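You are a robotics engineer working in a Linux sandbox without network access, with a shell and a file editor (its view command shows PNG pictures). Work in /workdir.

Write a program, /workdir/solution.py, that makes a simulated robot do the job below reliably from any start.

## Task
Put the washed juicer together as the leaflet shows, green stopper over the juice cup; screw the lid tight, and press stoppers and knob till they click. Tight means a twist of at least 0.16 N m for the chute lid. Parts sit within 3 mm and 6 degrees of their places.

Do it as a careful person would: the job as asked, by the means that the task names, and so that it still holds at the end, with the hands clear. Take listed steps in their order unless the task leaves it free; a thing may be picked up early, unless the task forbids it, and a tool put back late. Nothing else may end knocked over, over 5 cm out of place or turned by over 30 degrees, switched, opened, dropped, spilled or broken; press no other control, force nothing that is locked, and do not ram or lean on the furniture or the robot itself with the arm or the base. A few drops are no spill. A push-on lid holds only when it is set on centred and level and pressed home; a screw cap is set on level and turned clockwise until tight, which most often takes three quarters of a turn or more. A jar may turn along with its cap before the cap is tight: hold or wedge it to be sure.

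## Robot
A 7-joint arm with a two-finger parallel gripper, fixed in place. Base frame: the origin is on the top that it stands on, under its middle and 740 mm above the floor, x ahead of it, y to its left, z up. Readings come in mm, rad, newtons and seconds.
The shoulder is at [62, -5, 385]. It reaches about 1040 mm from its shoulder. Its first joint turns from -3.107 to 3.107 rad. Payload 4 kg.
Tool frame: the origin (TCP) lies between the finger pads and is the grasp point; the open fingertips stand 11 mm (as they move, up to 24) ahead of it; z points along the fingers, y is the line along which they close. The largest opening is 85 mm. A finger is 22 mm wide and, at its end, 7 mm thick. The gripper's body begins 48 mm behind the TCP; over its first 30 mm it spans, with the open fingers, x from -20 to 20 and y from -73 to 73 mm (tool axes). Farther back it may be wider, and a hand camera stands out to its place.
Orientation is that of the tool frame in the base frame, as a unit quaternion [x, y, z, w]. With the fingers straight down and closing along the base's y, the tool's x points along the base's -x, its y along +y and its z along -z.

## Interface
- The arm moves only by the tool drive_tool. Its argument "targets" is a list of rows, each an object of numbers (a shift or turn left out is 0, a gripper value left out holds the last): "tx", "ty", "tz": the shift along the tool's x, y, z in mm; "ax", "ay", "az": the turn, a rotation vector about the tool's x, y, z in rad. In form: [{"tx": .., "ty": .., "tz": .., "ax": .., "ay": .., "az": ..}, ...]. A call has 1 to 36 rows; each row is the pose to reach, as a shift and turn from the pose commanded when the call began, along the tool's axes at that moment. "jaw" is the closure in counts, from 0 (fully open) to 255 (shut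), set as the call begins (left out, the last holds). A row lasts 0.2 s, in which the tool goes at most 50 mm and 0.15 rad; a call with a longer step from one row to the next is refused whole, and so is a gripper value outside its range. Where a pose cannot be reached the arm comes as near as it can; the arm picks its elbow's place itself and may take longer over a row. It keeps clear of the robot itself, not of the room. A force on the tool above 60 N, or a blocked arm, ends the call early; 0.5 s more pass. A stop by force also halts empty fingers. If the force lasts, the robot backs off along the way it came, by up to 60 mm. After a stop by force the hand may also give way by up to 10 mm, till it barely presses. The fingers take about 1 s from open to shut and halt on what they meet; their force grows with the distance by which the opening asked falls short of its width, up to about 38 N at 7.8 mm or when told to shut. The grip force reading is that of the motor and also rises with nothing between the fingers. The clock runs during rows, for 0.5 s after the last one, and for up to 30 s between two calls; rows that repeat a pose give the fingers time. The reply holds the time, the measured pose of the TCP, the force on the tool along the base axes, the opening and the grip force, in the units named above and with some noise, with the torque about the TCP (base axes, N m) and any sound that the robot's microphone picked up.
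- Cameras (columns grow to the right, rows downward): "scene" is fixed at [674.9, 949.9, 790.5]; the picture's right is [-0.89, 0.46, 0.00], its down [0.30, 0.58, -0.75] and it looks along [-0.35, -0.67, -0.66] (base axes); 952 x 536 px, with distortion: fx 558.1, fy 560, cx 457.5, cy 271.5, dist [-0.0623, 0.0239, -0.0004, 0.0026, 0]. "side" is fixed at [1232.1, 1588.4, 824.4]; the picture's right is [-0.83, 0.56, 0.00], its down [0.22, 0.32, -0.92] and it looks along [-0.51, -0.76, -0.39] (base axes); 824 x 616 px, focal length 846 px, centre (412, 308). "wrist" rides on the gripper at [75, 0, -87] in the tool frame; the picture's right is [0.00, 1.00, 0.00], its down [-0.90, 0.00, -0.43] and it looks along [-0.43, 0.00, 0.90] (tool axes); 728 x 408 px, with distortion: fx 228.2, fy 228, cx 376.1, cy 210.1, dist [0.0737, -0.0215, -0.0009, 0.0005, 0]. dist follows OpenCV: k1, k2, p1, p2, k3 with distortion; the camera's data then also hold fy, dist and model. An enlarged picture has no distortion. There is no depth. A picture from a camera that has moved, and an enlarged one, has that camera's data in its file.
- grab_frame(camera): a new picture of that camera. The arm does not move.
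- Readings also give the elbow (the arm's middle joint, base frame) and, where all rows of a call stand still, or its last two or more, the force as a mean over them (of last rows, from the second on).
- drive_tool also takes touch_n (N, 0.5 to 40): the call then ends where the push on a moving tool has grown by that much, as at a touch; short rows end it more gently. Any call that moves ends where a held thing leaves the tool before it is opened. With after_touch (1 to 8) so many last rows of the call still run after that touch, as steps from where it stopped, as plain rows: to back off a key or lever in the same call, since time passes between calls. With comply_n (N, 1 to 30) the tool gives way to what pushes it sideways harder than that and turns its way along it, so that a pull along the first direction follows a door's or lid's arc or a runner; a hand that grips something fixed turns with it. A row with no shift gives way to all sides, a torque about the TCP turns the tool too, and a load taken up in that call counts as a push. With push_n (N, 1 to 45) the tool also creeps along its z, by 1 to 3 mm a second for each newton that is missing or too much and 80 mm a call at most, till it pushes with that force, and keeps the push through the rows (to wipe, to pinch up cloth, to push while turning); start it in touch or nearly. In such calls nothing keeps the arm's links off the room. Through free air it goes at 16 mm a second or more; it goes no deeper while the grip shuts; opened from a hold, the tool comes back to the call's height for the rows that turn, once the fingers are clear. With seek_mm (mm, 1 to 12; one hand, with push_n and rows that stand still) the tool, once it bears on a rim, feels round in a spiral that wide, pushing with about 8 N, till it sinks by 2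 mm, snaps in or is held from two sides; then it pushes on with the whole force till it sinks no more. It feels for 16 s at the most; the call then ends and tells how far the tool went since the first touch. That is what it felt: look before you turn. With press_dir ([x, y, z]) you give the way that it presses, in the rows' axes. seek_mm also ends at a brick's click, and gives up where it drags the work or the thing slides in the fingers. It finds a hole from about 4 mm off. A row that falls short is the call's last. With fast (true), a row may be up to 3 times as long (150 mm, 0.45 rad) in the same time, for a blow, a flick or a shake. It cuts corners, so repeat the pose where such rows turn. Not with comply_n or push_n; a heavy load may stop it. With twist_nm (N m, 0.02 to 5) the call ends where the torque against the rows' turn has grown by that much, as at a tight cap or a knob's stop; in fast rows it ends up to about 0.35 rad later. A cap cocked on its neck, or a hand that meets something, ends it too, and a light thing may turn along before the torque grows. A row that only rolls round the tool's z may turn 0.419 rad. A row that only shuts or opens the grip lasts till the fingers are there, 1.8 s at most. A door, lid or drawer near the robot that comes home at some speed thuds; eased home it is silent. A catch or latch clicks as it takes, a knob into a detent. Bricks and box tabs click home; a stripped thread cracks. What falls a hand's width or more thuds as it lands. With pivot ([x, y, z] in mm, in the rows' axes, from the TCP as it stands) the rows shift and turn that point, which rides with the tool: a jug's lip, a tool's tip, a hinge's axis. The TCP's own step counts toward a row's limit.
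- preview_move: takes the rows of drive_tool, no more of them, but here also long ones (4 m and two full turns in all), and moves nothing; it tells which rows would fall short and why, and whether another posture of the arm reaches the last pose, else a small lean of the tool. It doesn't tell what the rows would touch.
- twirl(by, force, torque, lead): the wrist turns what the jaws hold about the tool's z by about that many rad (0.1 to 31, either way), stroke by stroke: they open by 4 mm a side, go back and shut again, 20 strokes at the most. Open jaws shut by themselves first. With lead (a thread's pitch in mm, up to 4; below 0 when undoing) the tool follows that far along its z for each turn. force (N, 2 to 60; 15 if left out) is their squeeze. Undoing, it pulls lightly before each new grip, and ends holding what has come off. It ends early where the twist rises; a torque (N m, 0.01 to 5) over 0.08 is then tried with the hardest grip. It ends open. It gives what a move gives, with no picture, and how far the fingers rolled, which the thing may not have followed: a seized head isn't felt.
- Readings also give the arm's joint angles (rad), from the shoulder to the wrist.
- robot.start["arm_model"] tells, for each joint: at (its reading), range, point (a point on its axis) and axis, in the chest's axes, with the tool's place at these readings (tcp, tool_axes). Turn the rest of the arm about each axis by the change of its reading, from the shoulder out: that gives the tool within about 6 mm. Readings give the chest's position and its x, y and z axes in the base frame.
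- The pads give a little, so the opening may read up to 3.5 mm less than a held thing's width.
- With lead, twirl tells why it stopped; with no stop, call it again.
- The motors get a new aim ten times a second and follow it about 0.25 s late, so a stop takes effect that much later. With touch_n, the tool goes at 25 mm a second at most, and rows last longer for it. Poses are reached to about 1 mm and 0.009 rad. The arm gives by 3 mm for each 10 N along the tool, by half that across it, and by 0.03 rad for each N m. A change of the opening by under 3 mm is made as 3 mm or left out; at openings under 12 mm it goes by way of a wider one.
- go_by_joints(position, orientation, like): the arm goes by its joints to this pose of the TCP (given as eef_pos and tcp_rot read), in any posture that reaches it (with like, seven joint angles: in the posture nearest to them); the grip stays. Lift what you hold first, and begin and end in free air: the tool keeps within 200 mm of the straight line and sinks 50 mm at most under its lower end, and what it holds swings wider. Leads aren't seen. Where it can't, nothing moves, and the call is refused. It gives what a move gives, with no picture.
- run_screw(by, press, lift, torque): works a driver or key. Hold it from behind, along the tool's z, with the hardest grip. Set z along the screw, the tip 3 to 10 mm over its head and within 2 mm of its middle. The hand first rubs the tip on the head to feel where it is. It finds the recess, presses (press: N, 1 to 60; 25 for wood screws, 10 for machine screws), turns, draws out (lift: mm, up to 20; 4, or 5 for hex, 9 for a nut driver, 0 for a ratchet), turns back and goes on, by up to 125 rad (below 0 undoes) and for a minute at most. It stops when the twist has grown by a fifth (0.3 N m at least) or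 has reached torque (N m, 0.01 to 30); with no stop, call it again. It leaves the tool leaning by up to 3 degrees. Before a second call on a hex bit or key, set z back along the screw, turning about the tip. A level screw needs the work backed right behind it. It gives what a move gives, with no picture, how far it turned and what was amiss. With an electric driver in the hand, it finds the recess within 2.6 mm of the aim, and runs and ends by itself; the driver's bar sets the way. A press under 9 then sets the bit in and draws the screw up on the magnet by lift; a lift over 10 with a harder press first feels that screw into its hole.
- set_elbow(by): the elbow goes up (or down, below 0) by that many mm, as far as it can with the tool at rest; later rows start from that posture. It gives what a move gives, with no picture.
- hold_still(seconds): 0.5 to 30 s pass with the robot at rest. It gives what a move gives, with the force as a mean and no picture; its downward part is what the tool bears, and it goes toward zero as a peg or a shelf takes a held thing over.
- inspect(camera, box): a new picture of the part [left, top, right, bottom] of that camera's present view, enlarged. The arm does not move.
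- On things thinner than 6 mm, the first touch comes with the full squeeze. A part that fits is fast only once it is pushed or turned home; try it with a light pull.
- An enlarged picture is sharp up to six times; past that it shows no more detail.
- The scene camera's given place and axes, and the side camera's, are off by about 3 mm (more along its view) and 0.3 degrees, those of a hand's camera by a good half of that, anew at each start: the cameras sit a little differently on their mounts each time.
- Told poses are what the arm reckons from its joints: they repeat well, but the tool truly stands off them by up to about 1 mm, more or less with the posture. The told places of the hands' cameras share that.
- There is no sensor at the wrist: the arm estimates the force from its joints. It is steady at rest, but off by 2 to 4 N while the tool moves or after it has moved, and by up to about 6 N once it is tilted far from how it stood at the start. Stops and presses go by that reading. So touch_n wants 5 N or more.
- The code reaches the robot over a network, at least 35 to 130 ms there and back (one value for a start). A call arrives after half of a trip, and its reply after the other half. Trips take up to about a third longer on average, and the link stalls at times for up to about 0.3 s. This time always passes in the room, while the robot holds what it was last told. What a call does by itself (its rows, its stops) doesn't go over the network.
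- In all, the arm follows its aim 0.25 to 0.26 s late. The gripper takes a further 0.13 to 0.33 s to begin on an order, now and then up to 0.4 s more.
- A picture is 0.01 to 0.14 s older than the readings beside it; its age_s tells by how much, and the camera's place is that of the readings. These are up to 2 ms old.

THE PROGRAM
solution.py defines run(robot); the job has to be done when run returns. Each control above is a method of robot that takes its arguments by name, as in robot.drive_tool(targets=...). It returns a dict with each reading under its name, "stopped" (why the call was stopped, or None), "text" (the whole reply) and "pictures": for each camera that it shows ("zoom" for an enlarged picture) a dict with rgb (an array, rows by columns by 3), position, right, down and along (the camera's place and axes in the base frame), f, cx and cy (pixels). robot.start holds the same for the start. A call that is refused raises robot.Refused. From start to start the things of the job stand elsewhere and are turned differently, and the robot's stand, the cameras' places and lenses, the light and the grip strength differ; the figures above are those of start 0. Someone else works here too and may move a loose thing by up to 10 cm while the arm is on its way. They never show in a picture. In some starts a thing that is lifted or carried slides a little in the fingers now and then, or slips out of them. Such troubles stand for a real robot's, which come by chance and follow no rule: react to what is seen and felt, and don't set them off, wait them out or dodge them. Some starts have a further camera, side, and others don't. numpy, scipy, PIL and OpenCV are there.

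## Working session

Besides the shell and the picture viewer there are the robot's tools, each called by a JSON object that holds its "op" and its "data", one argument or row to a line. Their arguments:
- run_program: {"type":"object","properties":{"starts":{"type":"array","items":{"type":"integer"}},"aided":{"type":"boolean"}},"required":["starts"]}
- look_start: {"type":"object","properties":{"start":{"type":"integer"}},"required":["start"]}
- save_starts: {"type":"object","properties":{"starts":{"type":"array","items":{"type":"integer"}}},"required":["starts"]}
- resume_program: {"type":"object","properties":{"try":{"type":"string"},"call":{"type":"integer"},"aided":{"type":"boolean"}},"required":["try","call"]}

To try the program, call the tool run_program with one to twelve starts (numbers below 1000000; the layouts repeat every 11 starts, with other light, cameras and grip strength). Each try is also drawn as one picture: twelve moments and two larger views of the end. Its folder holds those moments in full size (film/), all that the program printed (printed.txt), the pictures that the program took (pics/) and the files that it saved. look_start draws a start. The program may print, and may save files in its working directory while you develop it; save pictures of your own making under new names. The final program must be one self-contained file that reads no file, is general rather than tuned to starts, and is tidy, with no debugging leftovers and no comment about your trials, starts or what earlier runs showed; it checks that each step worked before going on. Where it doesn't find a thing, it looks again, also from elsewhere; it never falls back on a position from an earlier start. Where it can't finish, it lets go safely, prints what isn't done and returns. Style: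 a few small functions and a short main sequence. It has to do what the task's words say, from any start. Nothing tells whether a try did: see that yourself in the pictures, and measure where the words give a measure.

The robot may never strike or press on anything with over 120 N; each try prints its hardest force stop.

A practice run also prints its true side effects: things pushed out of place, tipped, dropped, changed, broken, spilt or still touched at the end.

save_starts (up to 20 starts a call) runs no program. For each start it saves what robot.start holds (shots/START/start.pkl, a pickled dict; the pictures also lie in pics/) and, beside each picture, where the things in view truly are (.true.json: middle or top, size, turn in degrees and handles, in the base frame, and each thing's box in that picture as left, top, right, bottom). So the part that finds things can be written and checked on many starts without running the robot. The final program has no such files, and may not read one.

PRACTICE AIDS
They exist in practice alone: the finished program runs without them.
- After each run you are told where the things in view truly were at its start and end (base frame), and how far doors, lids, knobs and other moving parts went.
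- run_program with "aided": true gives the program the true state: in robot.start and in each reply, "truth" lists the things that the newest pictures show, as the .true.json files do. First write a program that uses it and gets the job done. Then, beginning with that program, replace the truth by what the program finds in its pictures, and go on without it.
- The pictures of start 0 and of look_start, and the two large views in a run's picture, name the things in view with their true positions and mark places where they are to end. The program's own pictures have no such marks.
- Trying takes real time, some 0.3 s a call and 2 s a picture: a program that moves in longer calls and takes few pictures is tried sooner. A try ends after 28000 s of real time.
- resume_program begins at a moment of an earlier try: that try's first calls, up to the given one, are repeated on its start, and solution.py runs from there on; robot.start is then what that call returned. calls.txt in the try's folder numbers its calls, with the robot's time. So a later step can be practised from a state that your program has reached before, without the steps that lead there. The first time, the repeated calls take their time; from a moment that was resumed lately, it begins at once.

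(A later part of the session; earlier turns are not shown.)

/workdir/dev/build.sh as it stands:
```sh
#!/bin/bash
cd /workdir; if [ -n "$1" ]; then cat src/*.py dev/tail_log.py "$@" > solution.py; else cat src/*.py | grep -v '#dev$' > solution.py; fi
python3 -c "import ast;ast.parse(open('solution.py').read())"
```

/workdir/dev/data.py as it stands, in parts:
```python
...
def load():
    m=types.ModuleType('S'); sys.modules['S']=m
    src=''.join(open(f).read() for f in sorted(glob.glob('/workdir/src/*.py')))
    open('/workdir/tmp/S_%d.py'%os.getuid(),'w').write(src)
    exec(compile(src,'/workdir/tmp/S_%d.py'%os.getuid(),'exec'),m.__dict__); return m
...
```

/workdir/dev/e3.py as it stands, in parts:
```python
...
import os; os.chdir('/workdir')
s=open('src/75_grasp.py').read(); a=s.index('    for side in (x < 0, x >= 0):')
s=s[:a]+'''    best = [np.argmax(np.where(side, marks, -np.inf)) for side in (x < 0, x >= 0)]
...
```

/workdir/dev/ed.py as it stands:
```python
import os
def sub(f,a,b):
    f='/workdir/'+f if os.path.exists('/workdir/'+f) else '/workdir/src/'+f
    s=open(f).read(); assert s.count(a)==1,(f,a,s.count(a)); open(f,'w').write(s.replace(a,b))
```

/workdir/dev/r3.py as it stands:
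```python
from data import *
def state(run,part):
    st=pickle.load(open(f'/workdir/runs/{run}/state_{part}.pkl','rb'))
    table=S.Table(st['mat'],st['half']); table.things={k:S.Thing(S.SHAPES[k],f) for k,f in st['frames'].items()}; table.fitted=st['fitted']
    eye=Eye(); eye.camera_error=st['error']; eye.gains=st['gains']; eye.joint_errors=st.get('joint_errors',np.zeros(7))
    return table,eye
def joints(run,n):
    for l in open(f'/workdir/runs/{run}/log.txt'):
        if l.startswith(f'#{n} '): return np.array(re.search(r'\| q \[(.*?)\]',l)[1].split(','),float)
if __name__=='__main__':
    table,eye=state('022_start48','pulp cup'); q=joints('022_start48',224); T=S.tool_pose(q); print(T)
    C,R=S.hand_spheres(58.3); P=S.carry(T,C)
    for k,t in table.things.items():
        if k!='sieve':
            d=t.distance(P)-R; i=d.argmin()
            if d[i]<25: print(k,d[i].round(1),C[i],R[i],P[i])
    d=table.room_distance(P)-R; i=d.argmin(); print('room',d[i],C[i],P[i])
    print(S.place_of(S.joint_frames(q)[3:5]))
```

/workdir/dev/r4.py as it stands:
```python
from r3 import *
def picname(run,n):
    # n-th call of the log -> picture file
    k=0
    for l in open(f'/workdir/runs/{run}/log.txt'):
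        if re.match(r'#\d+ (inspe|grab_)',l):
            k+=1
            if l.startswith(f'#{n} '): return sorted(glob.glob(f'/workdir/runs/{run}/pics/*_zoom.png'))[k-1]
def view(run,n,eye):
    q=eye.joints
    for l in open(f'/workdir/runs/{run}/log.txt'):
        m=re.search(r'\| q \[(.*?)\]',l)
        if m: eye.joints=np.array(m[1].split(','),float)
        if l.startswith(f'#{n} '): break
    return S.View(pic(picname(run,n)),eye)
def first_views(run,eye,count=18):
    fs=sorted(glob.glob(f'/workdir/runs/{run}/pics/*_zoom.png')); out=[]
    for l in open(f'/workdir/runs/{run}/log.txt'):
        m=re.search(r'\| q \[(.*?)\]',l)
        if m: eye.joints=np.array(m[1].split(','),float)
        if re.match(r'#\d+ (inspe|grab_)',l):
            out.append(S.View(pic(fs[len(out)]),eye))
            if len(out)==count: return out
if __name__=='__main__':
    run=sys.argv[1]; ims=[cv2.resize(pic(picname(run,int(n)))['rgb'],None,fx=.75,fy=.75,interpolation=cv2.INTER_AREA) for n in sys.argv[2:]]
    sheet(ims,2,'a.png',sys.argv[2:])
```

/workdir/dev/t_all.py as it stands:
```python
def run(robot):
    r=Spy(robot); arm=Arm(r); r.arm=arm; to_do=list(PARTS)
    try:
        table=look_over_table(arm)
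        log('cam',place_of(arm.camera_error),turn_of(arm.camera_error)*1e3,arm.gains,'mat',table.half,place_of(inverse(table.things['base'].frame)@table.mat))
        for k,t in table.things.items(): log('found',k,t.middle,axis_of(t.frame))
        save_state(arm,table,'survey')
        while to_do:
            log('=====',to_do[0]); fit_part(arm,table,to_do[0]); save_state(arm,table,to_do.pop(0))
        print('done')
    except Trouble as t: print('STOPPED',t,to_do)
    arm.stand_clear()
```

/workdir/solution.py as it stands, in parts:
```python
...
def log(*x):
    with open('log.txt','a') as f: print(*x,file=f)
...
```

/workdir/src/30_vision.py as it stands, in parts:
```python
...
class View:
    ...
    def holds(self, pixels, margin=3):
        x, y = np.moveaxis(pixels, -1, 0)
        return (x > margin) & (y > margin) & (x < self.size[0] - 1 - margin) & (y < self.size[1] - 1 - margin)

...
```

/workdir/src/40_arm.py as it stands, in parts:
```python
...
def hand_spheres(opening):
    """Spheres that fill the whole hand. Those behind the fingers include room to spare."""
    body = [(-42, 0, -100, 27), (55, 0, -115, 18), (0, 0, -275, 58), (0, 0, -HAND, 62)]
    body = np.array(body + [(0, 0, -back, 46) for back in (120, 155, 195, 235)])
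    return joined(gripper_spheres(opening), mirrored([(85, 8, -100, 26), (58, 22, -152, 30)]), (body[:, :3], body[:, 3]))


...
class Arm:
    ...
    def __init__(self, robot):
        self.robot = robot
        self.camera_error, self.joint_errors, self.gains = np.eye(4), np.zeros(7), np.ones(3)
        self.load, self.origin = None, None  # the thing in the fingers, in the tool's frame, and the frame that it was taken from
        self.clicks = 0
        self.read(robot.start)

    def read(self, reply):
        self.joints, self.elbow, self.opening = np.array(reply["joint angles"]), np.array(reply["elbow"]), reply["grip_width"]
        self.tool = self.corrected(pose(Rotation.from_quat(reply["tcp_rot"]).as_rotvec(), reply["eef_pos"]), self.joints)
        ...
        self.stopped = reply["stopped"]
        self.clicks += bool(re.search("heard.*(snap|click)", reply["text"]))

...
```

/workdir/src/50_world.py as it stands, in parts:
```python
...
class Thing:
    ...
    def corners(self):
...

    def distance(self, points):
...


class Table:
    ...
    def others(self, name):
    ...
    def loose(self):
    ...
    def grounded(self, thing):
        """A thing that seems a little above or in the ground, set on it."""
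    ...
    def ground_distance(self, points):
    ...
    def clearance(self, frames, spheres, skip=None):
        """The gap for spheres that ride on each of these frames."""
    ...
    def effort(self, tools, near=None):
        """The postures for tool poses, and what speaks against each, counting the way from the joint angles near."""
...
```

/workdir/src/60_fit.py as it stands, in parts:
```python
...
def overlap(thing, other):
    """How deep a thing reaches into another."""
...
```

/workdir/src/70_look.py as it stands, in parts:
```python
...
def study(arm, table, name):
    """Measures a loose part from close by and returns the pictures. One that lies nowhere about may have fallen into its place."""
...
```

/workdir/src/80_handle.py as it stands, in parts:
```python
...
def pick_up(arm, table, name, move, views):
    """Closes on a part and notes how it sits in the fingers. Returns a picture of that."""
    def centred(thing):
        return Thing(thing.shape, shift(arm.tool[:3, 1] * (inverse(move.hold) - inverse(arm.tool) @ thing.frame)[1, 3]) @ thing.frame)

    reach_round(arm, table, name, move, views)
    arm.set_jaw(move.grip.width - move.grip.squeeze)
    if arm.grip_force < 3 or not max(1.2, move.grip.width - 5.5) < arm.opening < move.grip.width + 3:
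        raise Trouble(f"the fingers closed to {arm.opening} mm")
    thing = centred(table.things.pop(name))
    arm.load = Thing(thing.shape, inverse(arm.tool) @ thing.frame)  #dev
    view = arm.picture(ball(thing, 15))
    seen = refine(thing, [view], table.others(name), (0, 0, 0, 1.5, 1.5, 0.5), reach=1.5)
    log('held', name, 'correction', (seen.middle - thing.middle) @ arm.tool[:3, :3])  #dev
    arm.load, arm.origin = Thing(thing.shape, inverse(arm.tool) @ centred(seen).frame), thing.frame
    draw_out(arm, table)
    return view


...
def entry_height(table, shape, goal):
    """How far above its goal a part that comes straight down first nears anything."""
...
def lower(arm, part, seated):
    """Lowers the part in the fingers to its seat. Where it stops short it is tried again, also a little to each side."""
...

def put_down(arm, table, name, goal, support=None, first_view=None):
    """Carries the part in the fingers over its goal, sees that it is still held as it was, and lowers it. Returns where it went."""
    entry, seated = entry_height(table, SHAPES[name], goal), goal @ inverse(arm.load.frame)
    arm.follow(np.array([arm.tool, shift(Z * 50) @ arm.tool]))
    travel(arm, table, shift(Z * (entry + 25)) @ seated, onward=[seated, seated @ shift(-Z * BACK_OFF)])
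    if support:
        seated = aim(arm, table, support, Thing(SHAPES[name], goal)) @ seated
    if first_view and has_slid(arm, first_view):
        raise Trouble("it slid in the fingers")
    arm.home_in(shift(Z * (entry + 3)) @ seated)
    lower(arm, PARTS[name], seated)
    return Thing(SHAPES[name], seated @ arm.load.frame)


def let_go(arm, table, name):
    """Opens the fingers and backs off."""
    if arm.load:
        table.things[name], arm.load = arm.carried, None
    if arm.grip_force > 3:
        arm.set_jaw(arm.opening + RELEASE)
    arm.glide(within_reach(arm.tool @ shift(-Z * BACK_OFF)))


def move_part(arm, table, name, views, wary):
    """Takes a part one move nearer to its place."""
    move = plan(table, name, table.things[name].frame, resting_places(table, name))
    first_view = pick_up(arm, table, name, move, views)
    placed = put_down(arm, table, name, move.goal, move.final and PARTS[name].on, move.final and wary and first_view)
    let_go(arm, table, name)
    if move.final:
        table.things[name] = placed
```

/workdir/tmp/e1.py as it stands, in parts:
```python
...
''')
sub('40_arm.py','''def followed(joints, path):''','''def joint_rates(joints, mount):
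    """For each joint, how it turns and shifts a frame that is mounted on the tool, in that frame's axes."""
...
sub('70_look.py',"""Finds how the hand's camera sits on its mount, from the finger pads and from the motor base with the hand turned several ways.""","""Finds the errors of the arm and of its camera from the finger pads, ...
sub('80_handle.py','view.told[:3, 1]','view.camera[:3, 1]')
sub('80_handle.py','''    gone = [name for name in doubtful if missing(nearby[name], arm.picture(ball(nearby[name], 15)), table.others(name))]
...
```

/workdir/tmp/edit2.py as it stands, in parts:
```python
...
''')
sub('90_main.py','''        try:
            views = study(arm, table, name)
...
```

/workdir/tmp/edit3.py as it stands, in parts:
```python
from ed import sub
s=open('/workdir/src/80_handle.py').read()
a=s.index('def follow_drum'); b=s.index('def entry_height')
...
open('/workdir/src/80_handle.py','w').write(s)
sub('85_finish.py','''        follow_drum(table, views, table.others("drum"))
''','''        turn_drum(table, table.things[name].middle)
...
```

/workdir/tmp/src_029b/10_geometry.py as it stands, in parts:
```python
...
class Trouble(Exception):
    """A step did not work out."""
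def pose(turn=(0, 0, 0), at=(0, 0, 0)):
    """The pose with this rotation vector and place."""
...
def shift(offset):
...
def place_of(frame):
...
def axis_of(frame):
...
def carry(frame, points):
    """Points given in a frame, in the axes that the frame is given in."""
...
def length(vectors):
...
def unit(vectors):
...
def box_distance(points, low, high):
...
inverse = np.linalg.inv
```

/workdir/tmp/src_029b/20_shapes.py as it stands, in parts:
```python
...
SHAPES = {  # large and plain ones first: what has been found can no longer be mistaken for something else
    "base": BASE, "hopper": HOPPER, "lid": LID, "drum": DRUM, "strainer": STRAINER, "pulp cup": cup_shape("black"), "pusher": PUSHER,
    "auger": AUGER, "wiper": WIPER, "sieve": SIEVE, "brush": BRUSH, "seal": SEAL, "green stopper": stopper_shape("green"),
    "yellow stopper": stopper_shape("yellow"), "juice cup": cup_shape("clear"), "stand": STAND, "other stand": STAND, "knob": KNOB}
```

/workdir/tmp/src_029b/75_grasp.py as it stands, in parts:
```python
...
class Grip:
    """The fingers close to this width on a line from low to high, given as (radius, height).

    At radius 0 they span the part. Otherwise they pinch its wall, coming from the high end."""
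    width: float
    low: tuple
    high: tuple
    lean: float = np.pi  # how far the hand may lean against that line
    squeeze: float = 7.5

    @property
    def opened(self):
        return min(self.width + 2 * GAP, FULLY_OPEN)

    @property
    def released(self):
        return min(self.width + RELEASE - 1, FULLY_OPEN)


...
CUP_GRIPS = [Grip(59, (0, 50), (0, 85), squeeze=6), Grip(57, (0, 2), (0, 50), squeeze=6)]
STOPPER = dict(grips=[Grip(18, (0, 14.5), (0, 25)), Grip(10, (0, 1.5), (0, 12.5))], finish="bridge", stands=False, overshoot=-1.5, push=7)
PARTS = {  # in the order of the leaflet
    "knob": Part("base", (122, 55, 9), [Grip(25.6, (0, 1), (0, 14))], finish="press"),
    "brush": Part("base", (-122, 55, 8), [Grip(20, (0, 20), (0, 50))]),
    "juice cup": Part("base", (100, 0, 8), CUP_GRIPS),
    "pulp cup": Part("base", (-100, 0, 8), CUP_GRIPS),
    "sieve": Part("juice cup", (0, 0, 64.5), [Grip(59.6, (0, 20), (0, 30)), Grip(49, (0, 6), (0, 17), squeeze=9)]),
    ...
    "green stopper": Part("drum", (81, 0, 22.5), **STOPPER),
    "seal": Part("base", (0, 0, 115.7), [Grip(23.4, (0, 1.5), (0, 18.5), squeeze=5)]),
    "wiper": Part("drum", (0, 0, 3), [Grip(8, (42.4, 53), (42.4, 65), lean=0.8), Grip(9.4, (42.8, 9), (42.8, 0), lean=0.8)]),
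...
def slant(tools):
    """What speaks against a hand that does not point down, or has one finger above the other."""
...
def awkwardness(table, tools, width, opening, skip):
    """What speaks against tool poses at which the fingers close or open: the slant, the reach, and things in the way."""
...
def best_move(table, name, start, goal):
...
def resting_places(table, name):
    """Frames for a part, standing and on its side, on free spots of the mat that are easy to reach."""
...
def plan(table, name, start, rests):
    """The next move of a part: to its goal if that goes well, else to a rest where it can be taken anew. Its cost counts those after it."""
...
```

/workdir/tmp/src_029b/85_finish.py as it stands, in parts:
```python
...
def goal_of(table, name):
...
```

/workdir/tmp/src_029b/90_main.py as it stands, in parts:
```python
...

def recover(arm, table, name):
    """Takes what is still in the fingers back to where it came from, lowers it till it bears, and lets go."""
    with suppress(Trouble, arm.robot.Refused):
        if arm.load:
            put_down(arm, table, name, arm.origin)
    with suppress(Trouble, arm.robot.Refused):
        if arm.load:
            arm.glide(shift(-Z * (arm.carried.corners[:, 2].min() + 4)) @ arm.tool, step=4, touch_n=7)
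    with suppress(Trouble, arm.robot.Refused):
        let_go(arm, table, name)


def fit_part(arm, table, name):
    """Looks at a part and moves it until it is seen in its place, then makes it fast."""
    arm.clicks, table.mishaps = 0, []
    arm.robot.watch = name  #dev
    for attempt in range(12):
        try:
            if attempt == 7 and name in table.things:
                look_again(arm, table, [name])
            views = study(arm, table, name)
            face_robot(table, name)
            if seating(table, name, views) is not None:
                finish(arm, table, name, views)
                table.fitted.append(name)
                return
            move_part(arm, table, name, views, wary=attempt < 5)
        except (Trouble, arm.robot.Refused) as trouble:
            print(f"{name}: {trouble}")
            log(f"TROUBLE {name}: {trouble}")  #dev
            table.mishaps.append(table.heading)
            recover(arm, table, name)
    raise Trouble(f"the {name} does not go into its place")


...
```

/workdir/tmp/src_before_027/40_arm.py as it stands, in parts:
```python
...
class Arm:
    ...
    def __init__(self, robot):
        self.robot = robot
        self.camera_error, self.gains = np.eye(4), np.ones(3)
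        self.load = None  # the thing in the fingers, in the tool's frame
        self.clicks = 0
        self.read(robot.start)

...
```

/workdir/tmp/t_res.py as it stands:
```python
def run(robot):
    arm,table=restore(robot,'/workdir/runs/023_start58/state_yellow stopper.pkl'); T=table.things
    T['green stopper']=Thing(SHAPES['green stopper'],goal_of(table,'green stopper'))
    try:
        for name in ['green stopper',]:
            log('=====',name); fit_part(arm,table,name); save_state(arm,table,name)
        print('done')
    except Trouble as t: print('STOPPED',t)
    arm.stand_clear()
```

```bash
cd /workdir && cat > dev/m2.py <<'E'
# parts moved at random: can they be picked up?
from r4 import *
from multiprocessing import Pool
import time
RUNS={n%11:f'029_start{n}' for n in range(99,110)}; RUNS[3]='028_start91'
def cases(n,count,names=None):
    table,_=state(RUNS[n],'survey'); rng=np.random.default_rng(n)
    for name in S.PARTS:
        t=table.things[name]=table.grounded(table.things[name]); k=0
        for tries in range(400):
            if k>=count or (names and name not in names): break
            a=rng.uniform(0,6.283); d=rng.uniform(35,100)*np.array([np.cos(a),np.sin(a),0]); u=S.Thing(t.shape,S.shift(d)@t.frame); u=S.Thing(u.shape,S.shift(S.Z*(12-u.corners[:,2].min()))@u.frame)
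            loc=S.carry(S.inverse(table.mat),u.corners)
            if (abs(loc[:,:2])>table.half).any() or S.box_distance(S.carry(S.inverse(table.things['base'].frame),u.corners)[:,:2],-S.TRAY_HALF,S.TRAY_HALF).min()<4: continue
            if max(S.overlap(u,o) for o in table.others(name))>-4 or min(S.length((u.middle-o.middle)[:2])-o.shape.radius for o in table.others(name))<0: continue
            k+=1; table.things[name]=u; yield table,name,u
        table.things[name]=S.Thing(t.shape,S.goal_of(table,name)); table.fitted.append(name)
def pickable(table,name,u):
    for gi,grip in enumerate(S.PARTS[name].grips):
        tools,cost=S.holds(u.shape,grip); order=np.argsort(cost+S.slant(u.frame@tools).min(1))
        for b in np.array_split(order,len(order)//30+1):
            if np.isinf(S.slant(u.frame@tools[b])).all(): break
            if np.isfinite(S.awkwardness(table,u.frame@tools[b],grip.width,grip.opened,name)).any(): return gi
    return -1
def one(n):
    out={}; bad=[]
    for table,name,u in cases(n,int(sys.argv[1]),sys.argv[2:]):
        g=pickable(table,name,u); out.setdefault(name,[]).append(g)
        if g<0:
            o={k:-S.overlap(u,t) for k,t in table.things.items() if k!=name}; k=min(o,key=o.get)
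            bad.append(f'{n} {name} at {S.carry(S.inverse(table.mat),u.middle).round()} axis {(S.axis_of(u.frame)@table.mat[:3,:3]).round(1)} {k} {o[k]:.0f}')
    return out,bad
if __name__=='__main__':
    tot={}
    with Pool(2) as p:
        for o,bad in p.imap(one,range(11)):
            for k,v in o.items(): tot.setdefault(k,[]).extend(v)
            for b in bad[:8]: print(b,flush=True)
    for k,v in tot.items(): print(k,len(v),np.bincount(np.array(v)+1))
E
export OMP_NUM_THREADS=1 OPENBLAS_NUM_THREADS=1; cd dev; time timeout 570 python3 m2.py 6
```

```text
0 green stopper at [-225. -112.   21.] axis [ 0.1 -1.  -0. ] strainer 13
0 green stopper at [-270.  -52.   21.] axis [ 0.1 -1.  -0. ] wiper 6
6 yellow stopper at [ 196. -144.   21.] axis [-0.8  0.6 -0. ] pusher 5
knob 66 [ 0 66]
brush 66 [ 0 66]
juice cup 66 [ 0 66]
pulp cup 48 [ 0 48]
sieve 66 [ 0 66]
drum 66 [ 0 66]
yellow stopper 66 [ 1 62  3]
green stopper 66 [ 2 63  1]
seal 66 [ 0 66]
wiper 66 [ 0 66]
strainer 66 [ 0 66]
auger 66 [ 0 66]
lid 66 [ 0 66]
hopper 66 [ 0 66]
pusher 52 [ 0 52]
real	2m30.706s
user	4m36.657s
sys	0m6.846s
```

```bash
cd /workdir && cat > tmp/e4.py <<'E'
from ed import sub
sub('75_grasp.py','''STOPPER = dict(grips=[Grip(18, (0, 14.5), (0, 25)), Grip(10, (0, 1.5), (0, 12.5))], finish="bridge", stands=False, overshoot=-1.5, push=7)''',
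'''STOPPER_GRIPS = [Grip(18, (0, 14.5), (0, 25)), Grip(10, (0, 1.5), (0, 12.5)), Grip(27, (-3.5, 13.5), (3.5, 13.5), lean=0)]
STOPPER = dict(grips=STOPPER_GRIPS, finish="bridge", stands=False, overshoot=-1.5, push=7)''')
sub('75_grasp.py','''[Grip(25.6, (0, 1), (0, 14))], finish''','''[Grip(25.6, (0, 1), (0, 14)), Grip(18.9, (-8, 9.5), (8, 9.5), lean=0)], finish''')
sub('75_grasp.py','''[Grip(23.4, (0, 1.5), (0, 18.5), squeeze=5)]''','''[Grip(23.4, (0, 1.5), (0, 18.5), squeeze=5), Grip(20, (-9, 10), (9, 10), lean=0, squeeze=5)]''')
sub('75_grasp.py','''    At radius 0 they span the part. Otherwise they pinch its wall, coming from the high end."""''','''    At radius 0 they span the part. Otherwise they pinch its wall, or its two ends, coming from the high end."""''')
E
PYTHONPATH=dev python3 tmp/e4.py; cat > dev/m3.py <<'E'
from m2 import *
table,eye=state('029_start104','drum'); L=open('/workdir/runs/029_start104/log.txt').read()
m=re.findall(r'study yellow stopper \[.*?\] \[(.*?)\] \[(.*?)\]',L)[-1]; c,a=(np.array(x.split(),float) for x in m); print(c,a)
a=S.unit(a*[1,1,0]); sh=S.SHAPES['yellow stopper']; u=S.Thing(sh,S.pose(np.cross(S.Z,a)*np.pi/2,np.r_[c[:2],21])@S.shift(-sh.middle)); table.things['yellow stopper']=u
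S.log=print; t0=time.process_time()
for k in ('knob','seal','yellow stopper'): print(k,[len(S.holds(S.SHAPES[k],g)[1]) for g in S.PARTS[k].grips])
mv=S.plan(table,'yellow stopper',u.frame,S.resting_places(table,'yellow stopper')); print(mv.cost,mv.grip,mv.final,time.process_time()-t0); print(u.frame@mv.hold, mv.hold)
E
export OMP_NUM_THREADS=1 OPENBLAS_NUM_THREADS=1; cd dev; time timeout 570 python3 m3.py
```

```text
[441.63 151.88  20.38] [ 0.17  0.98 -0.01]
knob [1289, 76]
seal [1335, 78]
yellow stopper [1252, 104, 64]
plan yellow stopper 8 inf
inf None True 28.202590521Traceback (most recent call last):
  File "/workdir/dev/m3.py", line 7, in <module>
    mv=S.plan(table,'yellow stopper',u.frame,S.resting_places(table,'yellow stopper')); print(mv.cost,mv.grip,mv.final,time.process_time()-t0); print(u.frame@mv.hold, mv.hold)
                                                                                                                                                      ~~~~~~~^~~~~~~~
ValueError: matmul: Input operand 1 does not have enough dimensions (has 0, gufunc core with signature (n?,k),(k,m?)->(n?,m?) requires 1)

real	0m29.032s
user	0m28.664s
sys	0m0.324s
```

```bash
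cd /workdir && cat > dev/m4.py <<'E'
exec(open('m3.py').read().split('S.log=print')[0])
g=S.PARTS['yellow stopper'].grips[2]; tools,cost=S.holds(sh,g); T=(u.frame@tools); print(np.unique(np.round(tools[:,0,1,3],1)))
i=np.argmin(cost); print(cost[i]); 
B=S.inverse(table.things['base'].frame); print('in base',S.carry(B,u.middle),S.axis_of(B@u.frame))
for k in range(24):
    t=T[i,k]
    if t[2,2]<0:
        C,R=S.hand_spheres(g.opened); P=S.carry(t,C); d=table.ground_distance(P)-R; b=table.things['base'].distance(P)-R
        print(k,S.axis_of(B@t).round(2),(B@t)[:3,0].round(1),'ground',d.min().round(1),C[d.argmin()],'base',b.min().round(1),C[b.argmin()],'all',table.clearance(t[None],(C,R),'yellow stopper'),table.effort(t[None])[1].min())
E
export OMP_NUM_THREADS=1 OPENBLAS_NUM_THREADS=1; cd dev; python3 m4.py
```

```text
[441.63 151.88  20.38] [ 0.17  0.98 -0.01]
[ 4.3  5.7  7.1  8.3  8.5  9.7  9.9 11.1 12.3 12.5 13.7 13.9 14.8 15.1 15.3 16.3 16.5 16.7 17.3 17.9 18.1 18.3 18.7 18.8 19.5 20.1 20.2 20.3 20.9]
4.845714285714286
in base [  4.24 -89.54   9.  ] [ 0.99 -0.17  0.  ]
6 [-0.17 -0.97 -0.17] [-0.  -0.2  1. ] ground -48.9 [ -42.    0. -100.] base -63.0 [   0.    0. -120.] all [-48.86] inf
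7 [-0.16 -0.89 -0.42] [-0.1 -0.4  0.9] ground -18.6 [ -42.    0. -100.] base -70.5 [   0.    0. -120.] all [-18.6] 1.6642399664054
8 [-0.13 -0.76 -0.64] [-0.1 -0.6  0.8] ground -8.1 [-10.    21.5   21.45] base -71.0 [   0.    0. -120.] all [-8.08] 1.349174222193235
9 [-0.1  -0.57 -0.82] [-0.1 -0.8  0.6] ground -8.5 [-10.    21.5   21.45] base -64.5 [ -42.    0. -100.] all [-8.48] 1.2318825844729884
10 [-0.06 -0.34 -0.94] [-0.2 -0.9  0.3] ground -7.8 [-10.    26.5   21.45] base -47.0 [ -42.    0. -100.] all [-7.75] 0.9281208689240775
11 [-0.02 -0.09 -1.  ] [-0.2 -1.   0.1] ground -6.0 [-10.    21.5   21.45] base -30.0 [ -42.    0. -100.] all [-5.96] 0.08696777439643655
12 [ 0.03  0.17 -0.99] [-0.2 -1.  -0.2] ground -6.6 [10.   21.5  21.45] base -16.5 [ -42.    0. -100.] all [-6.63] 0.031970328914866
13 [ 0.07  0.41 -0.91] [-0.2 -0.9 -0.4] ground -8.1 [10.   21.5  21.45] base 12.6 [-10.    21.5   21.45] all [-8.1] 0.042732979384384084
14 [ 0.11  0.63 -0.77] [-0.1 -0.8 -0.6] ground -8.5 [10.   21.5  21.45] base 9.8 [-10.    21.5   21.45] all [-8.47] 0.0482040083637207
15 [ 0.14  0.81 -0.58] [-0.1 -0.6 -0.8] ground -24.1 [  85.    8. -100.] base 9.0 [-10.    21.5   21.45] all [-24.11] 0.07745939932235278
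16 [ 0.16  0.92 -0.34] [-0.1 -0.3 -0.9] ground -47.5 [  85.    8. -100.] base 10.0 [-10.    21.5   21.45] all [-47.46] inf
17 [ 0.17  0.98 -0.09] [-0.  -0.1 -1. ] ground -79.9 [  85.    8. -100.] base 11.9 [-10.    21.5   21.45] all [-79.91] inf
```

```bash
cd /workdir && cat > dev/m4.py <<'E'
exec(open('m3.py').read().split('S.log=print')[0])
g=S.PARTS['yellow stopper'].grips[2]; tools,cost=S.holds(sh,g); T=(u.frame@tools)
B=S.inverse(table.things['base'].frame)
A=S.awkwardness(table,T,g.width,g.opened,'yellow stopper'); print(A.min())
C,R=S.hand_spheres(g.opened); G=table.clearance(T,(C,R),'yellow stopper'); i,k=np.unravel_index(np.argmax(G),G.shape); print(G.max(),i,k,S.place_of(tools[i,0]))
for k in range(11,16):
    t=T[i,k]
    if t[2,2]<0:
        P=S.carry(t,C); d=table.ground_distance(P)-R; b=table.things['base'].distance(P)-R
        print(k,S.axis_of(B@t).round(2),(B@t)[:3,0].round(1),'ground',d.min().round(1),C[d.argmin()],S.carry(B,P[d.argmin()]),'base',b.min().round(1),C[b.argmin()],'all',table.clearance(t[None],(C,R),'yellow stopper'),table.effort(t[None])[1].min())
for r in S.resting_places(table,'yellow stopper'): print(S.place_of(r),S.axis_of(r),S.awkwardness(table,r@tools,g.width,g.released,'yellow stopper').min())
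E
export OMP_NUM_THREADS=1 OPENBLAS_NUM_THREADS=1; cd dev; python3 m4.py
```

```text
[441.63 151.88  20.38] [ 0.17  0.98 -0.01]
inf
-0.17218300338448955 20 12 [-0.   19.54 13.5 ]
11 [-0.02 -0.09 -1.  ] [-0.2 -1.   0.1] ground -0.6 [-10.    26.5   21.45] [-20.19 -75.35   6.2 ] base -18.0 [ -42.    0. -100.] all [-0.65] 0.07321366003758431
12 [ 0.03  0.17 -0.99] [-0.2 -1.  -0.2] ground -0.2 [-10.    26.5   21.45] [-20.12 -74.96   8.83] base -12.4 [ -42.    0. -100.] all [-0.17] 0.030518745425214138
13 [ 0.07  0.41 -0.91] [-0.2 -0.9 -0.4] ground 2.1 [10.   21.5  21.45] [-18.36 -94.     3.07] base 15.5 [-10.    21.5   21.45] all [-19.98] 0.041551906075546687
14 [ 0.11  0.63 -0.77] [-0.1 -0.8 -0.6] ground 0.1 [10.   21.5  21.45] [-18.05 -92.21   1.13] base 16.5 [-10.    21.5   21.45] all [-26.5] 0.04731680302526717
15 [ 0.14  0.81 -0.58] [-0.1 -0.6 -0.8] ground -16.9 [  85.    8. -100.] [ -28.78 -232.67    8.34] base 18.0 [-10.    21.5   21.45] all [-16.9] 0.1650572894186735
[533.68 -56.02  21.  ] [-0.15 -0.99  0.  ] 0.7554553468178519
[459.27 449.05  21.  ] [ 0.73 -0.68  0.  ] 0.755455346817852
[528.83 -87.84  21.  ] [0.15 0.99 0.  ] 0.7554553468178519
[482.74 427.03  21.  ] [-0.73  0.68  0.  ] 0.755455346817852
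[547.16 -74.36  21.  ] [-0.99  0.15  0.  ] 0.7554553468178519
[482.02 449.77  21.  ] [-0.68 -0.73  0.  ] 0.755455346817852
[515.35 -69.5   21.  ] [ 0.99 -0.15  0.  ] 0.7554553468178519
[460.  426.3  21. ] [0.68 0.73 0.  ] 0.755455346817852
```

```bash
cd /workdir && cat > tmp/e5.py <<'E'
from ed import sub
sub('40_arm.py','''        self.load, self.origin = None, None  # the thing in the fingers, in the tool's frame, and the frame that it was taken from
''','''        self.load = None  # the thing in the fingers, in the tool's frame
        self.load_name, self.origin = None, None  # its name, and the frame that it was taken from
''')
sub('80_handle.py','''    arm.load, arm.origin = Thing(thing.shape, inverse(arm.tool) @ centred(seen).frame), thing.frame
''','''    arm.load, arm.load_name, arm.origin = Thing(thing.shape, inverse(arm.tool) @ centred(seen).frame), name, thing.frame
''')
sub('80_handle.py','''def put_down(arm, table, name, goal, support=None, first_view=None):
    """Carries the part in the fingers over its goal, sees that it is still held as it was, and lowers it. Returns where it went."""
    entry, seated = entry_height(table, SHAPES[name], goal), goal @ inverse(arm.load.frame)
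''','''def put_down(arm, table, goal, support=None, first_view=None):
    """Carries the part in the fingers over its goal, sees that it is still held as it was, and lowers it. Returns where it went."""
    shape, seated = arm.load.shape, goal @ inverse(arm.load.frame)
    entry = entry_height(table, shape, goal)
''')
sub('80_handle.py','support, Thing(SHAPES[name], goal))','support, Thing(shape, goal))')
sub('80_handle.py','''    lower(arm, PARTS[name], seated)
    return Thing(SHAPES[name], seated @ arm.load.frame)


def let_go(arm, table, name):''','''    lower(arm, PARTS[arm.load_name], seated)
    return Thing(shape, seated @ arm.load.frame)


def let_go(arm, table):''')
sub('80_handle.py','table.things[name], arm.load = arm.carried, None','table.things[arm.load_name], arm.load = arm.carried, None')
s=open('/workdir/src/80_handle.py').read()
s=s[:s.index('def move_part(')]+'''def move_part(arm, table, name, move, views, wary=False):
    first_view = pick_up(arm, table, name, move, views)
    placed = put_down(arm, table, move.goal, move.final and PARTS[name].on, move.final and wary and first_view)
    let_go(arm, table)
    if move.final:
        table.things[name] = placed


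def make_room(arm, table, name):
    """Takes the nearest loose neighbour of a part to a free spot."""
    above = table.things[name].middle + Z * 50
    gaps = {other: length(thing.corners - above).min() for other, thing in table.loose().items() if other != name}
    for other in sorted((other for other in gaps if gaps[other] < 150), key=gaps.get):
        views = study(arm, table, other)
        for rest in resting_places(table, other):
            move = best_move(table, other, table.things[other].frame, rest)
            if move.grip:
                move.final = False
                return move_part(arm, table, other, move, views)
    raise Trouble("I can't get the fingers round it")


def advance(arm, table, name, views, wary):
    """Takes a part one move nearer to its place, or first makes room for the hand."""
    move = plan(table, name, table.things[name].frame, resting_places(table, name))
    if move.grip:
        move_part(arm, table, name, move, views, wary)
    else:
        make_room(arm, table, name)
'''
open('/workdir/src/80_handle.py','w').write(s)
sub('85_finish.py','let_go(arm, table, name)','let_go(arm, table)')
sub('90_main.py','def recover(arm, table, name):','def recover(arm, table):')
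sub('90_main.py','put_down(arm, table, name, arm.origin)','put_down(arm, table, arm.origin)')
sub('90_main.py','let_go(arm, table, name)','let_go(arm, table)')
sub('90_main.py','move_part(arm, table, name, views, wary=attempt < 5)','advance(arm, table, name, views, wary=attempt < 5)')
sub('90_main.py','            recover(arm, table, name)','            recover(arm, table)')
sub('dev/t_all.py',"arm.gains,'mat'","arm.joint_errors*1e3,arm.gains,'mat'")
E
PYTHONPATH=dev python3 tmp/e5.py; cat dev/mkres.sh; grep -n "STATE\|TROUBLE" runs/029_start104/log.txt | head -12; grep -n "TROUBLE" -B3 -A3 runs/029_start104/log.txt | cut -c1-100 | sed -n 1,40p; sed -n 240,246p runs/029_start104/calls.txt | cut -c1-150
```

```text
#!/bin/bash
# mkres.sh RUN PREV_STATE 'python setup' name1 name2...
run=$1; st=$2; setup=$3; shift 3; names=$(printf "'%s'," "$@")
cat > /workdir/tmp/t_res.py <<EOF
def run(robot):
    arm,table=restore(robot,'/workdir/runs/$run/state_$st.pkl'); T=table.things
    $setup
    try:
        for name in [$names]:
            log('=====',name); fit_part(arm,table,name); save_state(arm,table,name)
        print('done')
    except Trouble as t: print('STOPPED',t)
    arm.stand_clear()
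EOF
/workdir/dev/build.sh /workdir/tmp/t_res.py
56:STATE survey call 36 cpu 148
107:STATE knob call 72 cpu 162
146:STATE brush call 98 cpu 179
187:STATE juice cup call 126 cpu 188
229:STATE pulp cup call 155 cpu 199
275:STATE sieve call 188 cpu 211
316:STATE drum call 216 cpu 223
338:TROUBLE yellow stopper: the fingers closed to 10.1 mm
363:TROUBLE yellow stopper: it is not where I last saw it
373:TROUBLE yellow stopper: I can't get the fingers round it
386:TROUBLE yellow stopper: I can't get the fingers round it
396:TROUBLE yellow stopper: I can't get the fingers round it
335-#230 drive targets=2 touch_n=10 t 443.9 | p [475.7, 228.8, 40.7] | F [0.0, 2.0, -1.0] | T [-0.1,
336-#231 drive targets=2 touch_n=10 t 444.8 | p [475.4, 227.9, 40.4] | F [-1.3, 0.5, -2.0] | T [0.07
337-#232 drive targets=1 jaw=224 t 446.2 | p [475.3, 228.0, 40.3] | F [-0.7, 0.4, -0.2] | mF [-0.79,
338:TROUBLE yellow stopper: the fingers closed to 10.1 mm
339-#233 drive targets=4 t 447.6 | p [475.8, 227.9, 100.5] | F [-1.6, 0.6, -4.7] | T [0.01, -0.25, 0
340-#234 drive targets=14 fast=True t 451.5 | p [461.8, 239.5, 167.1] | F [-1.6, 0.6, -1.6] | T [-0.
341-#235 drive targets=2 fast=True t 452.5 | p [463.5, 240.3, 154.7] | F [-1.2, 1.5, -0.1] | T [-0.1
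--
360-#253 inspe box=[233, 88, 495, 235]  TRUE [442.0, 151.0, 21.0] tilt 90 yaw 170.0
361-#254 drive targets=5 fast=True t 500.2 | p [487.6, -6.8, 400.4] | F [-0.6, 2.4, -1.6] | T [-0.32
362-#255 inspe box=[254, 89, 513, 234]  TRUE [442.0, 151.0, 21.0] tilt 90 yaw 170.0
363:TROUBLE yellow stopper: it is not where I last saw it
364-#256 drive targets=4 t 509.4 | p [498.4, -20.6, 457.9] | F [-0.9, 0.5, -1.5] | T [0.02, -0.14, 0
365-#257 drive targets=7 fast=True t 512.0 | p [478.2, 115.8, 148.1] | F [-0.8, 0.1, -0.6] | T [0.02
366-#258 inspe box=[316, 126, 437, 194]  TRUE [442.0, 151.0, 21.0] tilt 90 yaw 170.0
--
370-#262 inspe box=[318, 126, 439, 194]  TRUE [442.0, 151.0, 21.0] tilt 90 yaw 170.0
371-study yellow stopper [0.63] [441.61 152.02  20.6 ] [ 0.18  0.98 -0.01]
372-plan yellow stopper 8 inf
373:TROUBLE yellow stopper: I can't get the fingers round it
374-#263 drive targets=4 t 547.8 | p [488.7, 142.5, 212.6] | F [-1.6, 1.3, -1.7] | T [-0.12, -0.29, 
375-#264 drive targets=12 fast=True t 551.2 | p [468.7, 145.9, 184.4] | F [-1.1, 1.9, -0.8] | T [-0.
376-#265 drive targets=12 fast=True t 554.2 | p [464.2, 125.8, 155.1] | F [0.3, 1.5, -1.0] | T [-0.1
--
383-#272 inspe box=[313, 125, 434, 193]  TRUE [442.0, 151.0, 21.0] tilt 90 yaw 170.0
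384-study yellow stopper [0.66] [441.53 152.1   21.3 ] [ 0.18  0.98 -0.01]
385-plan yellow stopper 8 inf
386:TROUBLE yellow stopper: I can't get the fingers round it
387-#273 drive targets=4 t 594.1 | p [481.3, 185.4, 212.7] | F [1.1, -1.1, -3.2] | T [0.04, 0.25, -0
388-#274 drive targets=3 fast=True t 595.9 | p [443.0, 151.3, 160.1] | F [-0.5, 1.1, -1.6] | T [0.06
389-#275 inspe box=[314, 124, 436, 192]  TRUE [442.0, 151.0, 21.0] tilt 90 yaw 170.0
--
393-#279 inspe box=[316, 128, 437, 196]  TRUE [442.0, 151.0, 21.0] tilt 90 yaw 170.0
394-study yellow stopper [0.64] [441.69 152.26  20.32] [ 0.18  0.98 -0.01]
395-plan yellow stopper 8 inf
396:TROUBLE yellow stopper: I can't get the fingers round it
397-#280 drive targets=4 t 633.0 | p [465.3, 111.0, 213.0] | F [-0.4, 2.8, -3.5] | T [-0.14, -0.11, 
398-#281 drive targets=6 fast=True t 635.1 | p [474.2, 179.6, 153.1] | F [0.7, 0.5, -0.5] | T [0.05,
399-#282 inspe box=[316, 126, 437, 194]  TRUE [442.0, 151.0, 21.0] tilt 90 yaw 170.0
--
240 460.9 s drive_tool
241 460.9 s inspect
242 476.2 s drive_tool
243 476.3 s inspect
244 479.8 s drive_tool
245 481.4 s drive_tool
246 481.4 s inspect
```

```bash
cd /workdir && sed -n 317,346p runs/029_start104/log.txt | cut -c1-230; grep -n "fingers closed" runs/02[2-9]*/log.txt | cut -c1-140
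```

```text
===== yellow stopper
#217 drive targets=6 fast=True t 409.3 | p [462.2, 240.7, 156.8] | F [1.4, 1.0, -1.5] | T [-0.1, 0.12, -0.03] | w 14.7 | gf 0.1 | q [0.438, 0.822, -0.534, 1.733, 0.922, 1.009, 0.483] | 
#218 inspe box=[313, 126, 434, 194]  TRUE [483.0, 218.0, 21.0] tilt 90 yaw -142.0
#219 drive targets=13 fast=True t 413.1 | p [438.1, 227.8, 191.2] | F [-2.5, 0.1, -1.4] | T [0.04, -0.48, 0.01] | w 14.7 | gf 0.0 | q [0.478, 0.586, -0.087, 1.834, 0.07, 0.719, -1.422] | 
#220 drive targets=7 fast=True t 415.1 | p [476.1, 220.1, 161.7] | F [-1.0, 4.0, -2.3] | T [-0.66, -0.27, -0.04] | w 14.7 | gf 0.1 | q [0.518, 0.623, 0.112, 1.923, -0.304, 0.463, -2.138] | 
#221 inspe box=[317, 128, 438, 196]  TRUE [483.0, 218.0, 21.0] tilt 90 yaw -142.0
#222 drive targets=6 fast=True t 417.4 | p [503.6, 196.9, 157.9] | F [-1.1, 0.1, -0.4] | T [0.03, -0.14, 0.0] | w 14.7 | gf 0.1 | q [-0.134, 0.901, -0.581, 1.567, 0.12, 0.892, -1.532] | 
#223 inspe box=[316, 126, 437, 194]  TRUE [483.0, 218.0, 21.0] tilt 90 yaw -142.0
study yellow stopper [0.69] [483.18 218.41  20.91] [-0.62  0.79 -0.01]
plan yellow stopper 8 10.2
#224 set_e by=200 t 436.2 | p [503.3, 197.0, 157.4] | F [-0.1, 0.9, -1.3] | T [0.09, -0.08, 0.07] | w 14.7 | gf 0.0 | q [0.133, 0.813, -0.115, 1.581, -0.326, 0.922, -1.166] | out of reach, approached as far as the arm can row 1 | 
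#225 drive targets=6 fast=True jaw=159 t 438.2 | p [475.3, 228.7, 100.0] | F [-1.2, 0.0, -0.2] | T [-0.1, -0.26, -0.04] | w 31.9 | gf 0.1 | q [0.55, 0.808, 0.059, 1.768, -0.051, 0.562, -1.368] | 
#226 inspe box=[43, 0, 679, 356]  TRUE [483.0, 218.0, 21.0] tilt 90 yaw -142.0
doubtful [] []
#227 inspe box=[316, 157, 437, 225]  TRUE [483.0, 218.0, 21.0] tilt 90 yaw -142.0
before yellow stopper 0.59 0.59 [0. 0. 0.] [483.18 218.41  21.14] [-0.62  0.79 -0.01]
#228 drive targets=2 touch_n=10 t 440.0 | p [475.4, 228.6, 100.2] | F [-0.1, -0.1, 0.3] | T [0.09, -0.19, -0.06] | w 31.9 | gf 0.1 | q [0.529, 0.812, 0.044, 1.759, -0.059, 0.576, -1.353] | 
#229 drive targets=4 touch_n=9 t 442.9 | p [475.3, 227.9, 40.1] | F [-1.4, 2.3, -2.2] | T [-0.28, -0.31, 0.01] | w 31.9 | gf 0.0 | q [0.522, 0.937, 0.037, 1.763, -0.075, 0.443, -1.34] | 
#230 drive targets=2 touch_n=10 t 443.9 | p [475.7, 228.8, 40.7] | F [0.0, 2.0, -1.0] | T [-0.1, 0.05, 0.07] | w 31.9 | gf 0.0 | q [0.534, 0.935, 0.045, 1.766, -0.073, 0.436, -1.347] | 
#231 drive targets=2 touch_n=10 t 444.8 | p [475.4, 227.9, 40.4] | F [-1.3, 0.5, -2.0] | T [0.07, -0.15, 0.1] | w 31.9 | gf 0.1 | q [0.522, 0.935, 0.037, 1.765, -0.075, 0.442, -1.34] | 
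#232 drive targets=1 jaw=224 t 446.2 | p [475.3, 228.0, 40.3] | F [-0.7, 0.4, -0.2] | mF [-0.79, 0.34, -0.38] | T [-0.02, -0.13, 0.05] | w 10.1 | gf 0.1 | q [0.522, 0.935, 0.037, 1.765, -0.073, 0.442, -1.335] | 
TROUBLE yellow stopper: the fingers closed to 10.1 mm
#233 drive targets=4 t 447.6 | p [475.8, 227.9, 100.5] | F [-1.6, 0.6, -4.7] | T [0.01, -0.25, 0.03] | w 10.1 | gf 0.0 | q [0.531, 0.808, 0.051, 1.766, -0.073, 0.565, -1.337] | 
#234 drive targets=14 fast=True t 451.5 | p [461.8, 239.5, 167.1] | F [-1.6, 0.6, -1.6] | T [-0.25, -0.29, -0.03] | w 10.1 | gf 0.0 | q [0.496, 0.773, -0.421, 1.724, 0.803, 0.967, 0.515] | 
#235 drive targets=2 fast=True t 452.5 | p [463.5, 240.3, 154.7] | F [-1.2, 1.5, -0.1] | T [-0.19, -0.17, 0.02] | w 10.1 | gf 0.1 | q [0.508, 0.796, -0.415, 1.738, 0.848, 0.942, 0.541] | 
#236 inspe box=[311, 125, 433, 193]  TRUE [442.0, 151.0, 21.0] tilt 90 yaw 170.0
#237 drive targets=13 fast=True t 456.6 | p [443.9, 228.2, 194.1] | F [-1.0, 1.3, -1.6] | T [-0.24, -0.1, -0.11] | w 10.1 | gf 0.1 | q [0.572, 0.572, 0.047, 1.845, -0.024, 0.695, -1.344] | 
#238 drive targets=7 fast=True t 458.5 | p [475.9, 219.4, 159.0] | F [1.1, 1.5, -1.6] | T [-0.15, 0.15, 0.06] | w 10.1 | gf 0.0 | q [0.59, 0.634, 0.225, 1.927, -0.459, 0.487, -1.991] | 
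#239 inspe box=[316, 129, 437, 197]  TRUE [442.0, 151.0, 21.0] tilt 90 yaw 170.0
#240 drive targets=6 fast=True t 460.9 | p [504.1, 198.0, 155.7] | F [0.4, 1.5, -0.3] | T [-0.26, 0.04, 0.15] | w 10.1 | gf 0.1 | q [-0.065, 0.874, -0.463, 1.566, 0.007, 0.888, -1.44] | 
runs/022_start47/log.txt:795:TROUBLE auger: the fingers closed to 25.2 mm
runs/022_start47/log.txt:820:TROUBLE auger: the fingers closed to 26.0 mm
runs/022_start47/log.txt:843:TROUBLE auger: the fingers closed to 26.0 mm
runs/022_start47/log.txt:866:TROUBLE auger: the fingers closed to 25.6 mm
runs/022_start47/log.txt:890:TROUBLE auger: the fingers closed to 25.2 mm
runs/022_start47/log.txt:913:TROUBLE auger: the fingers closed to 25.6 mm
runs/022_start47/log.txt:937:TROUBLE auger: the fingers closed to 25.6 mm
runs/022_start47/log.txt:959:TROUBLE auger: the fingers closed to 25.6 mm
runs/022_start47/log.txt:983:TROUBLE auger: the fingers closed to 25.2 mm
runs/022_start53/log.txt:770:TROUBLE auger: the fingers closed to 25.2 mm
runs/022_start53/log.txt:798:TROUBLE auger: the fingers closed to 23.8 mm
runs/022_start53/log.txt:821:TROUBLE auger: the fingers closed to 24.5 mm
runs/022_start53/log.txt:844:TROUBLE auger: the fingers closed to 23.8 mm
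runs/022_start53/log.txt:865:TROUBLE auger: the fingers closed to 24.1 mm
runs/022_start53/log.txt:888:TROUBLE auger: the fingers closed to 22.7 mm
runs/023_start58/log.txt:870:TROUBLE wiper: the fingers closed to 0.0 mm
runs/026_start66/log.txt:74:TROUBLE knob: the fingers closed to 19.2 mm
runs/026_start66/log.txt:102:TROUBLE knob: the fingers closed to 19.2 mm
runs/026_start66/log.txt:128:TROUBLE knob: the fingers closed to 18.8 mm
runs/026_start66/log.txt:154:TROUBLE knob: the fingers closed to 19.2 mm
runs/026_start66/log.txt:183:TROUBLE knob: the fingers closed to 19.2 mm
runs/026_start66/log.txt:230:TROUBLE knob: the fingers closed to 18.8 mm
runs/026_start66/log.txt:257:TROUBLE knob: the fingers closed to 18.8 mm
runs/026_start66/log.txt:286:TROUBLE knob: the fingers closed to 19.2 mm
runs/026_start66/log.txt:312:TROUBLE knob: the fingers closed to 19.2 mm
runs/026_start66/log.txt:341:TROUBLE knob: the fingers closed to 19.2 mm
runs/026_start66/log.txt:370:TROUBLE knob: the fingers closed to 19.2 mm
runs/027_start71/log.txt:541:TROUBLE green stopper: the fingers closed to 2.8 mm
runs/027_start71/log.txt:565:TROUBLE green stopper: the fingers closed to 1.6 mm
runs/027_start71/log.txt:596:TROUBLE green stopper: the fingers closed to 1.6 mm
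runs/027_start71/log.txt:686:TROUBLE green stopper: the fingers closed to 10.4 mm
runs/027_start74/log.txt:532:TROUBLE wiper: the fingers closed to 0.0 mm
runs/028_start88/log.txt:152:TROUBLE knob: the fingers closed to 19.6 mm
runs/028_start88/log.txt:184:TROUBLE knob: the fingers closed to 19.6 mm
runs/028_start88/log.txt:253:TROUBLE knob: the fingers closed to 19.6 mm
runs/028_start89/log.txt:456:TROUBLE green stopper: the fingers closed to 10.8 mm
runs/029_start104/log.txt:338:TROUBLE yellow stopper: the fingers closed to 10.1 mm
runs/029_start105/log.txt:998:TROUBLE hopper: the fingers closed to 0.0 mm
```

```bash
cd /workdir && dev/mkres.sh 029_start104 drum "sh=SHAPES['yellow stopper']; T['yellow stopper']=Thing(sh,pose(np.cross(Z,unit(np.array([.17,.98,0])))*np.pi/2,(441.6,152,21))@shift(-sh.middle))" 'yellow stopper' 'green stopper'
```

```text
(no output)
```

{"op": "resume_program", "data": {
  "try": "029_start104",
  "call": 236,
  "aided": true
}}

```text
start 104: the program ran to its end; ended at 792 s after 173 calls; force stops 0; side effects: none; picture: runs/030_start104/film.png
truly, at the start (base frame, mm): clear juice cup middle [556.0, 463.0, 55.0], turned 54.0 degrees; black pulp cup middle [396.0, -100.0, 55.0], turned -104.0 degrees; green froth sieve middle [434.0, 519.0, 27.0], turned -165.0 degrees; juicer drum middle [276.0, -167.0, 40.0], turned 99.0 degrees; orange shaft seal middle [462.0, 313.0, 22.0], turned 159.0 degrees; grey wiper frame middle [422.0, -241.0, 45.0], turned -87.0 degrees; mesh strainer middle [546.0, 146.0, 52.0], turned -170.0 degrees; brown auger middle [575.0, 338.0, 48.0], turned 43.0 degrees; red hopper middle [287.0, 522.0, 32.0], turned 90.0 degrees; black pusher middle [469.0, 645.0, 19.0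], turned 24.0 degrees; mesh brush middle [492.0, 542.0, 61.0], turned 90.0 degrees; green juice stopper middle [549.0, -162.0, 21.0], turned 139.0 degrees; yellow pulp stopper middle [483.0, 218.0, 21.0], turned -142.0 degrees; chute lid middle [287.0, 377.0, 68.0], turned 90.0 degrees; speed knob middle [475.0, -147.0, 22.0], turned -135.0 degrees; juicer motor base middle [352.0, 147.0, 88.0], turned 90.0 degrees
truly, at the end (base frame, mm): clear juice cup middle [353.0, 246.0, 63.0], turned 77.0 degrees; black pulp cup middle [352.0, 48.0, 63.0], turned 91.0 degrees; green froth sieve middle [352.0, 248.0, 100.0], turned -50.0 degrees; juicer drum middle [352.0, 146.0, 155.0], turned 91.0 degrees; orange shaft seal middle [462.0, 313.0, 22.0], turned 159.0 degrees; grey wiper frame middle [422.0, -241.0, 45.0], turned -87.0 degrees; mesh strainer middle [532.0, -71.0, 52.0], turned 36.0 degrees; brown auger middle [575.0, 338.0, 48.0], turned 43.0 degrees; red hopper middle [287.0, 522.0, 32.0], turned 90.0 degrees; black pusher middle [469.0, 645.0, 19.0], turned 24.0 degrees; mesh brush middle [298.0, 25.0, 69.0], turned -90.0 degrees; green juice stopper middle [351.0, 227.0, 163.0], turned 113.0 degrees; yellow pulp stopper middle [353.0, 65.0, 163.0], turned 172.0 degrees; chute lid middle [287.0, 377.0, 68.0], turned 90.0 degrees; speed knob middle [297.0, 269.0, 32.0], turned -59.0 degrees; juicer motor base middle [352.0, 147.0, 88.0], turned 90.0 degrees
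green stopper: it has not clicked
done
```

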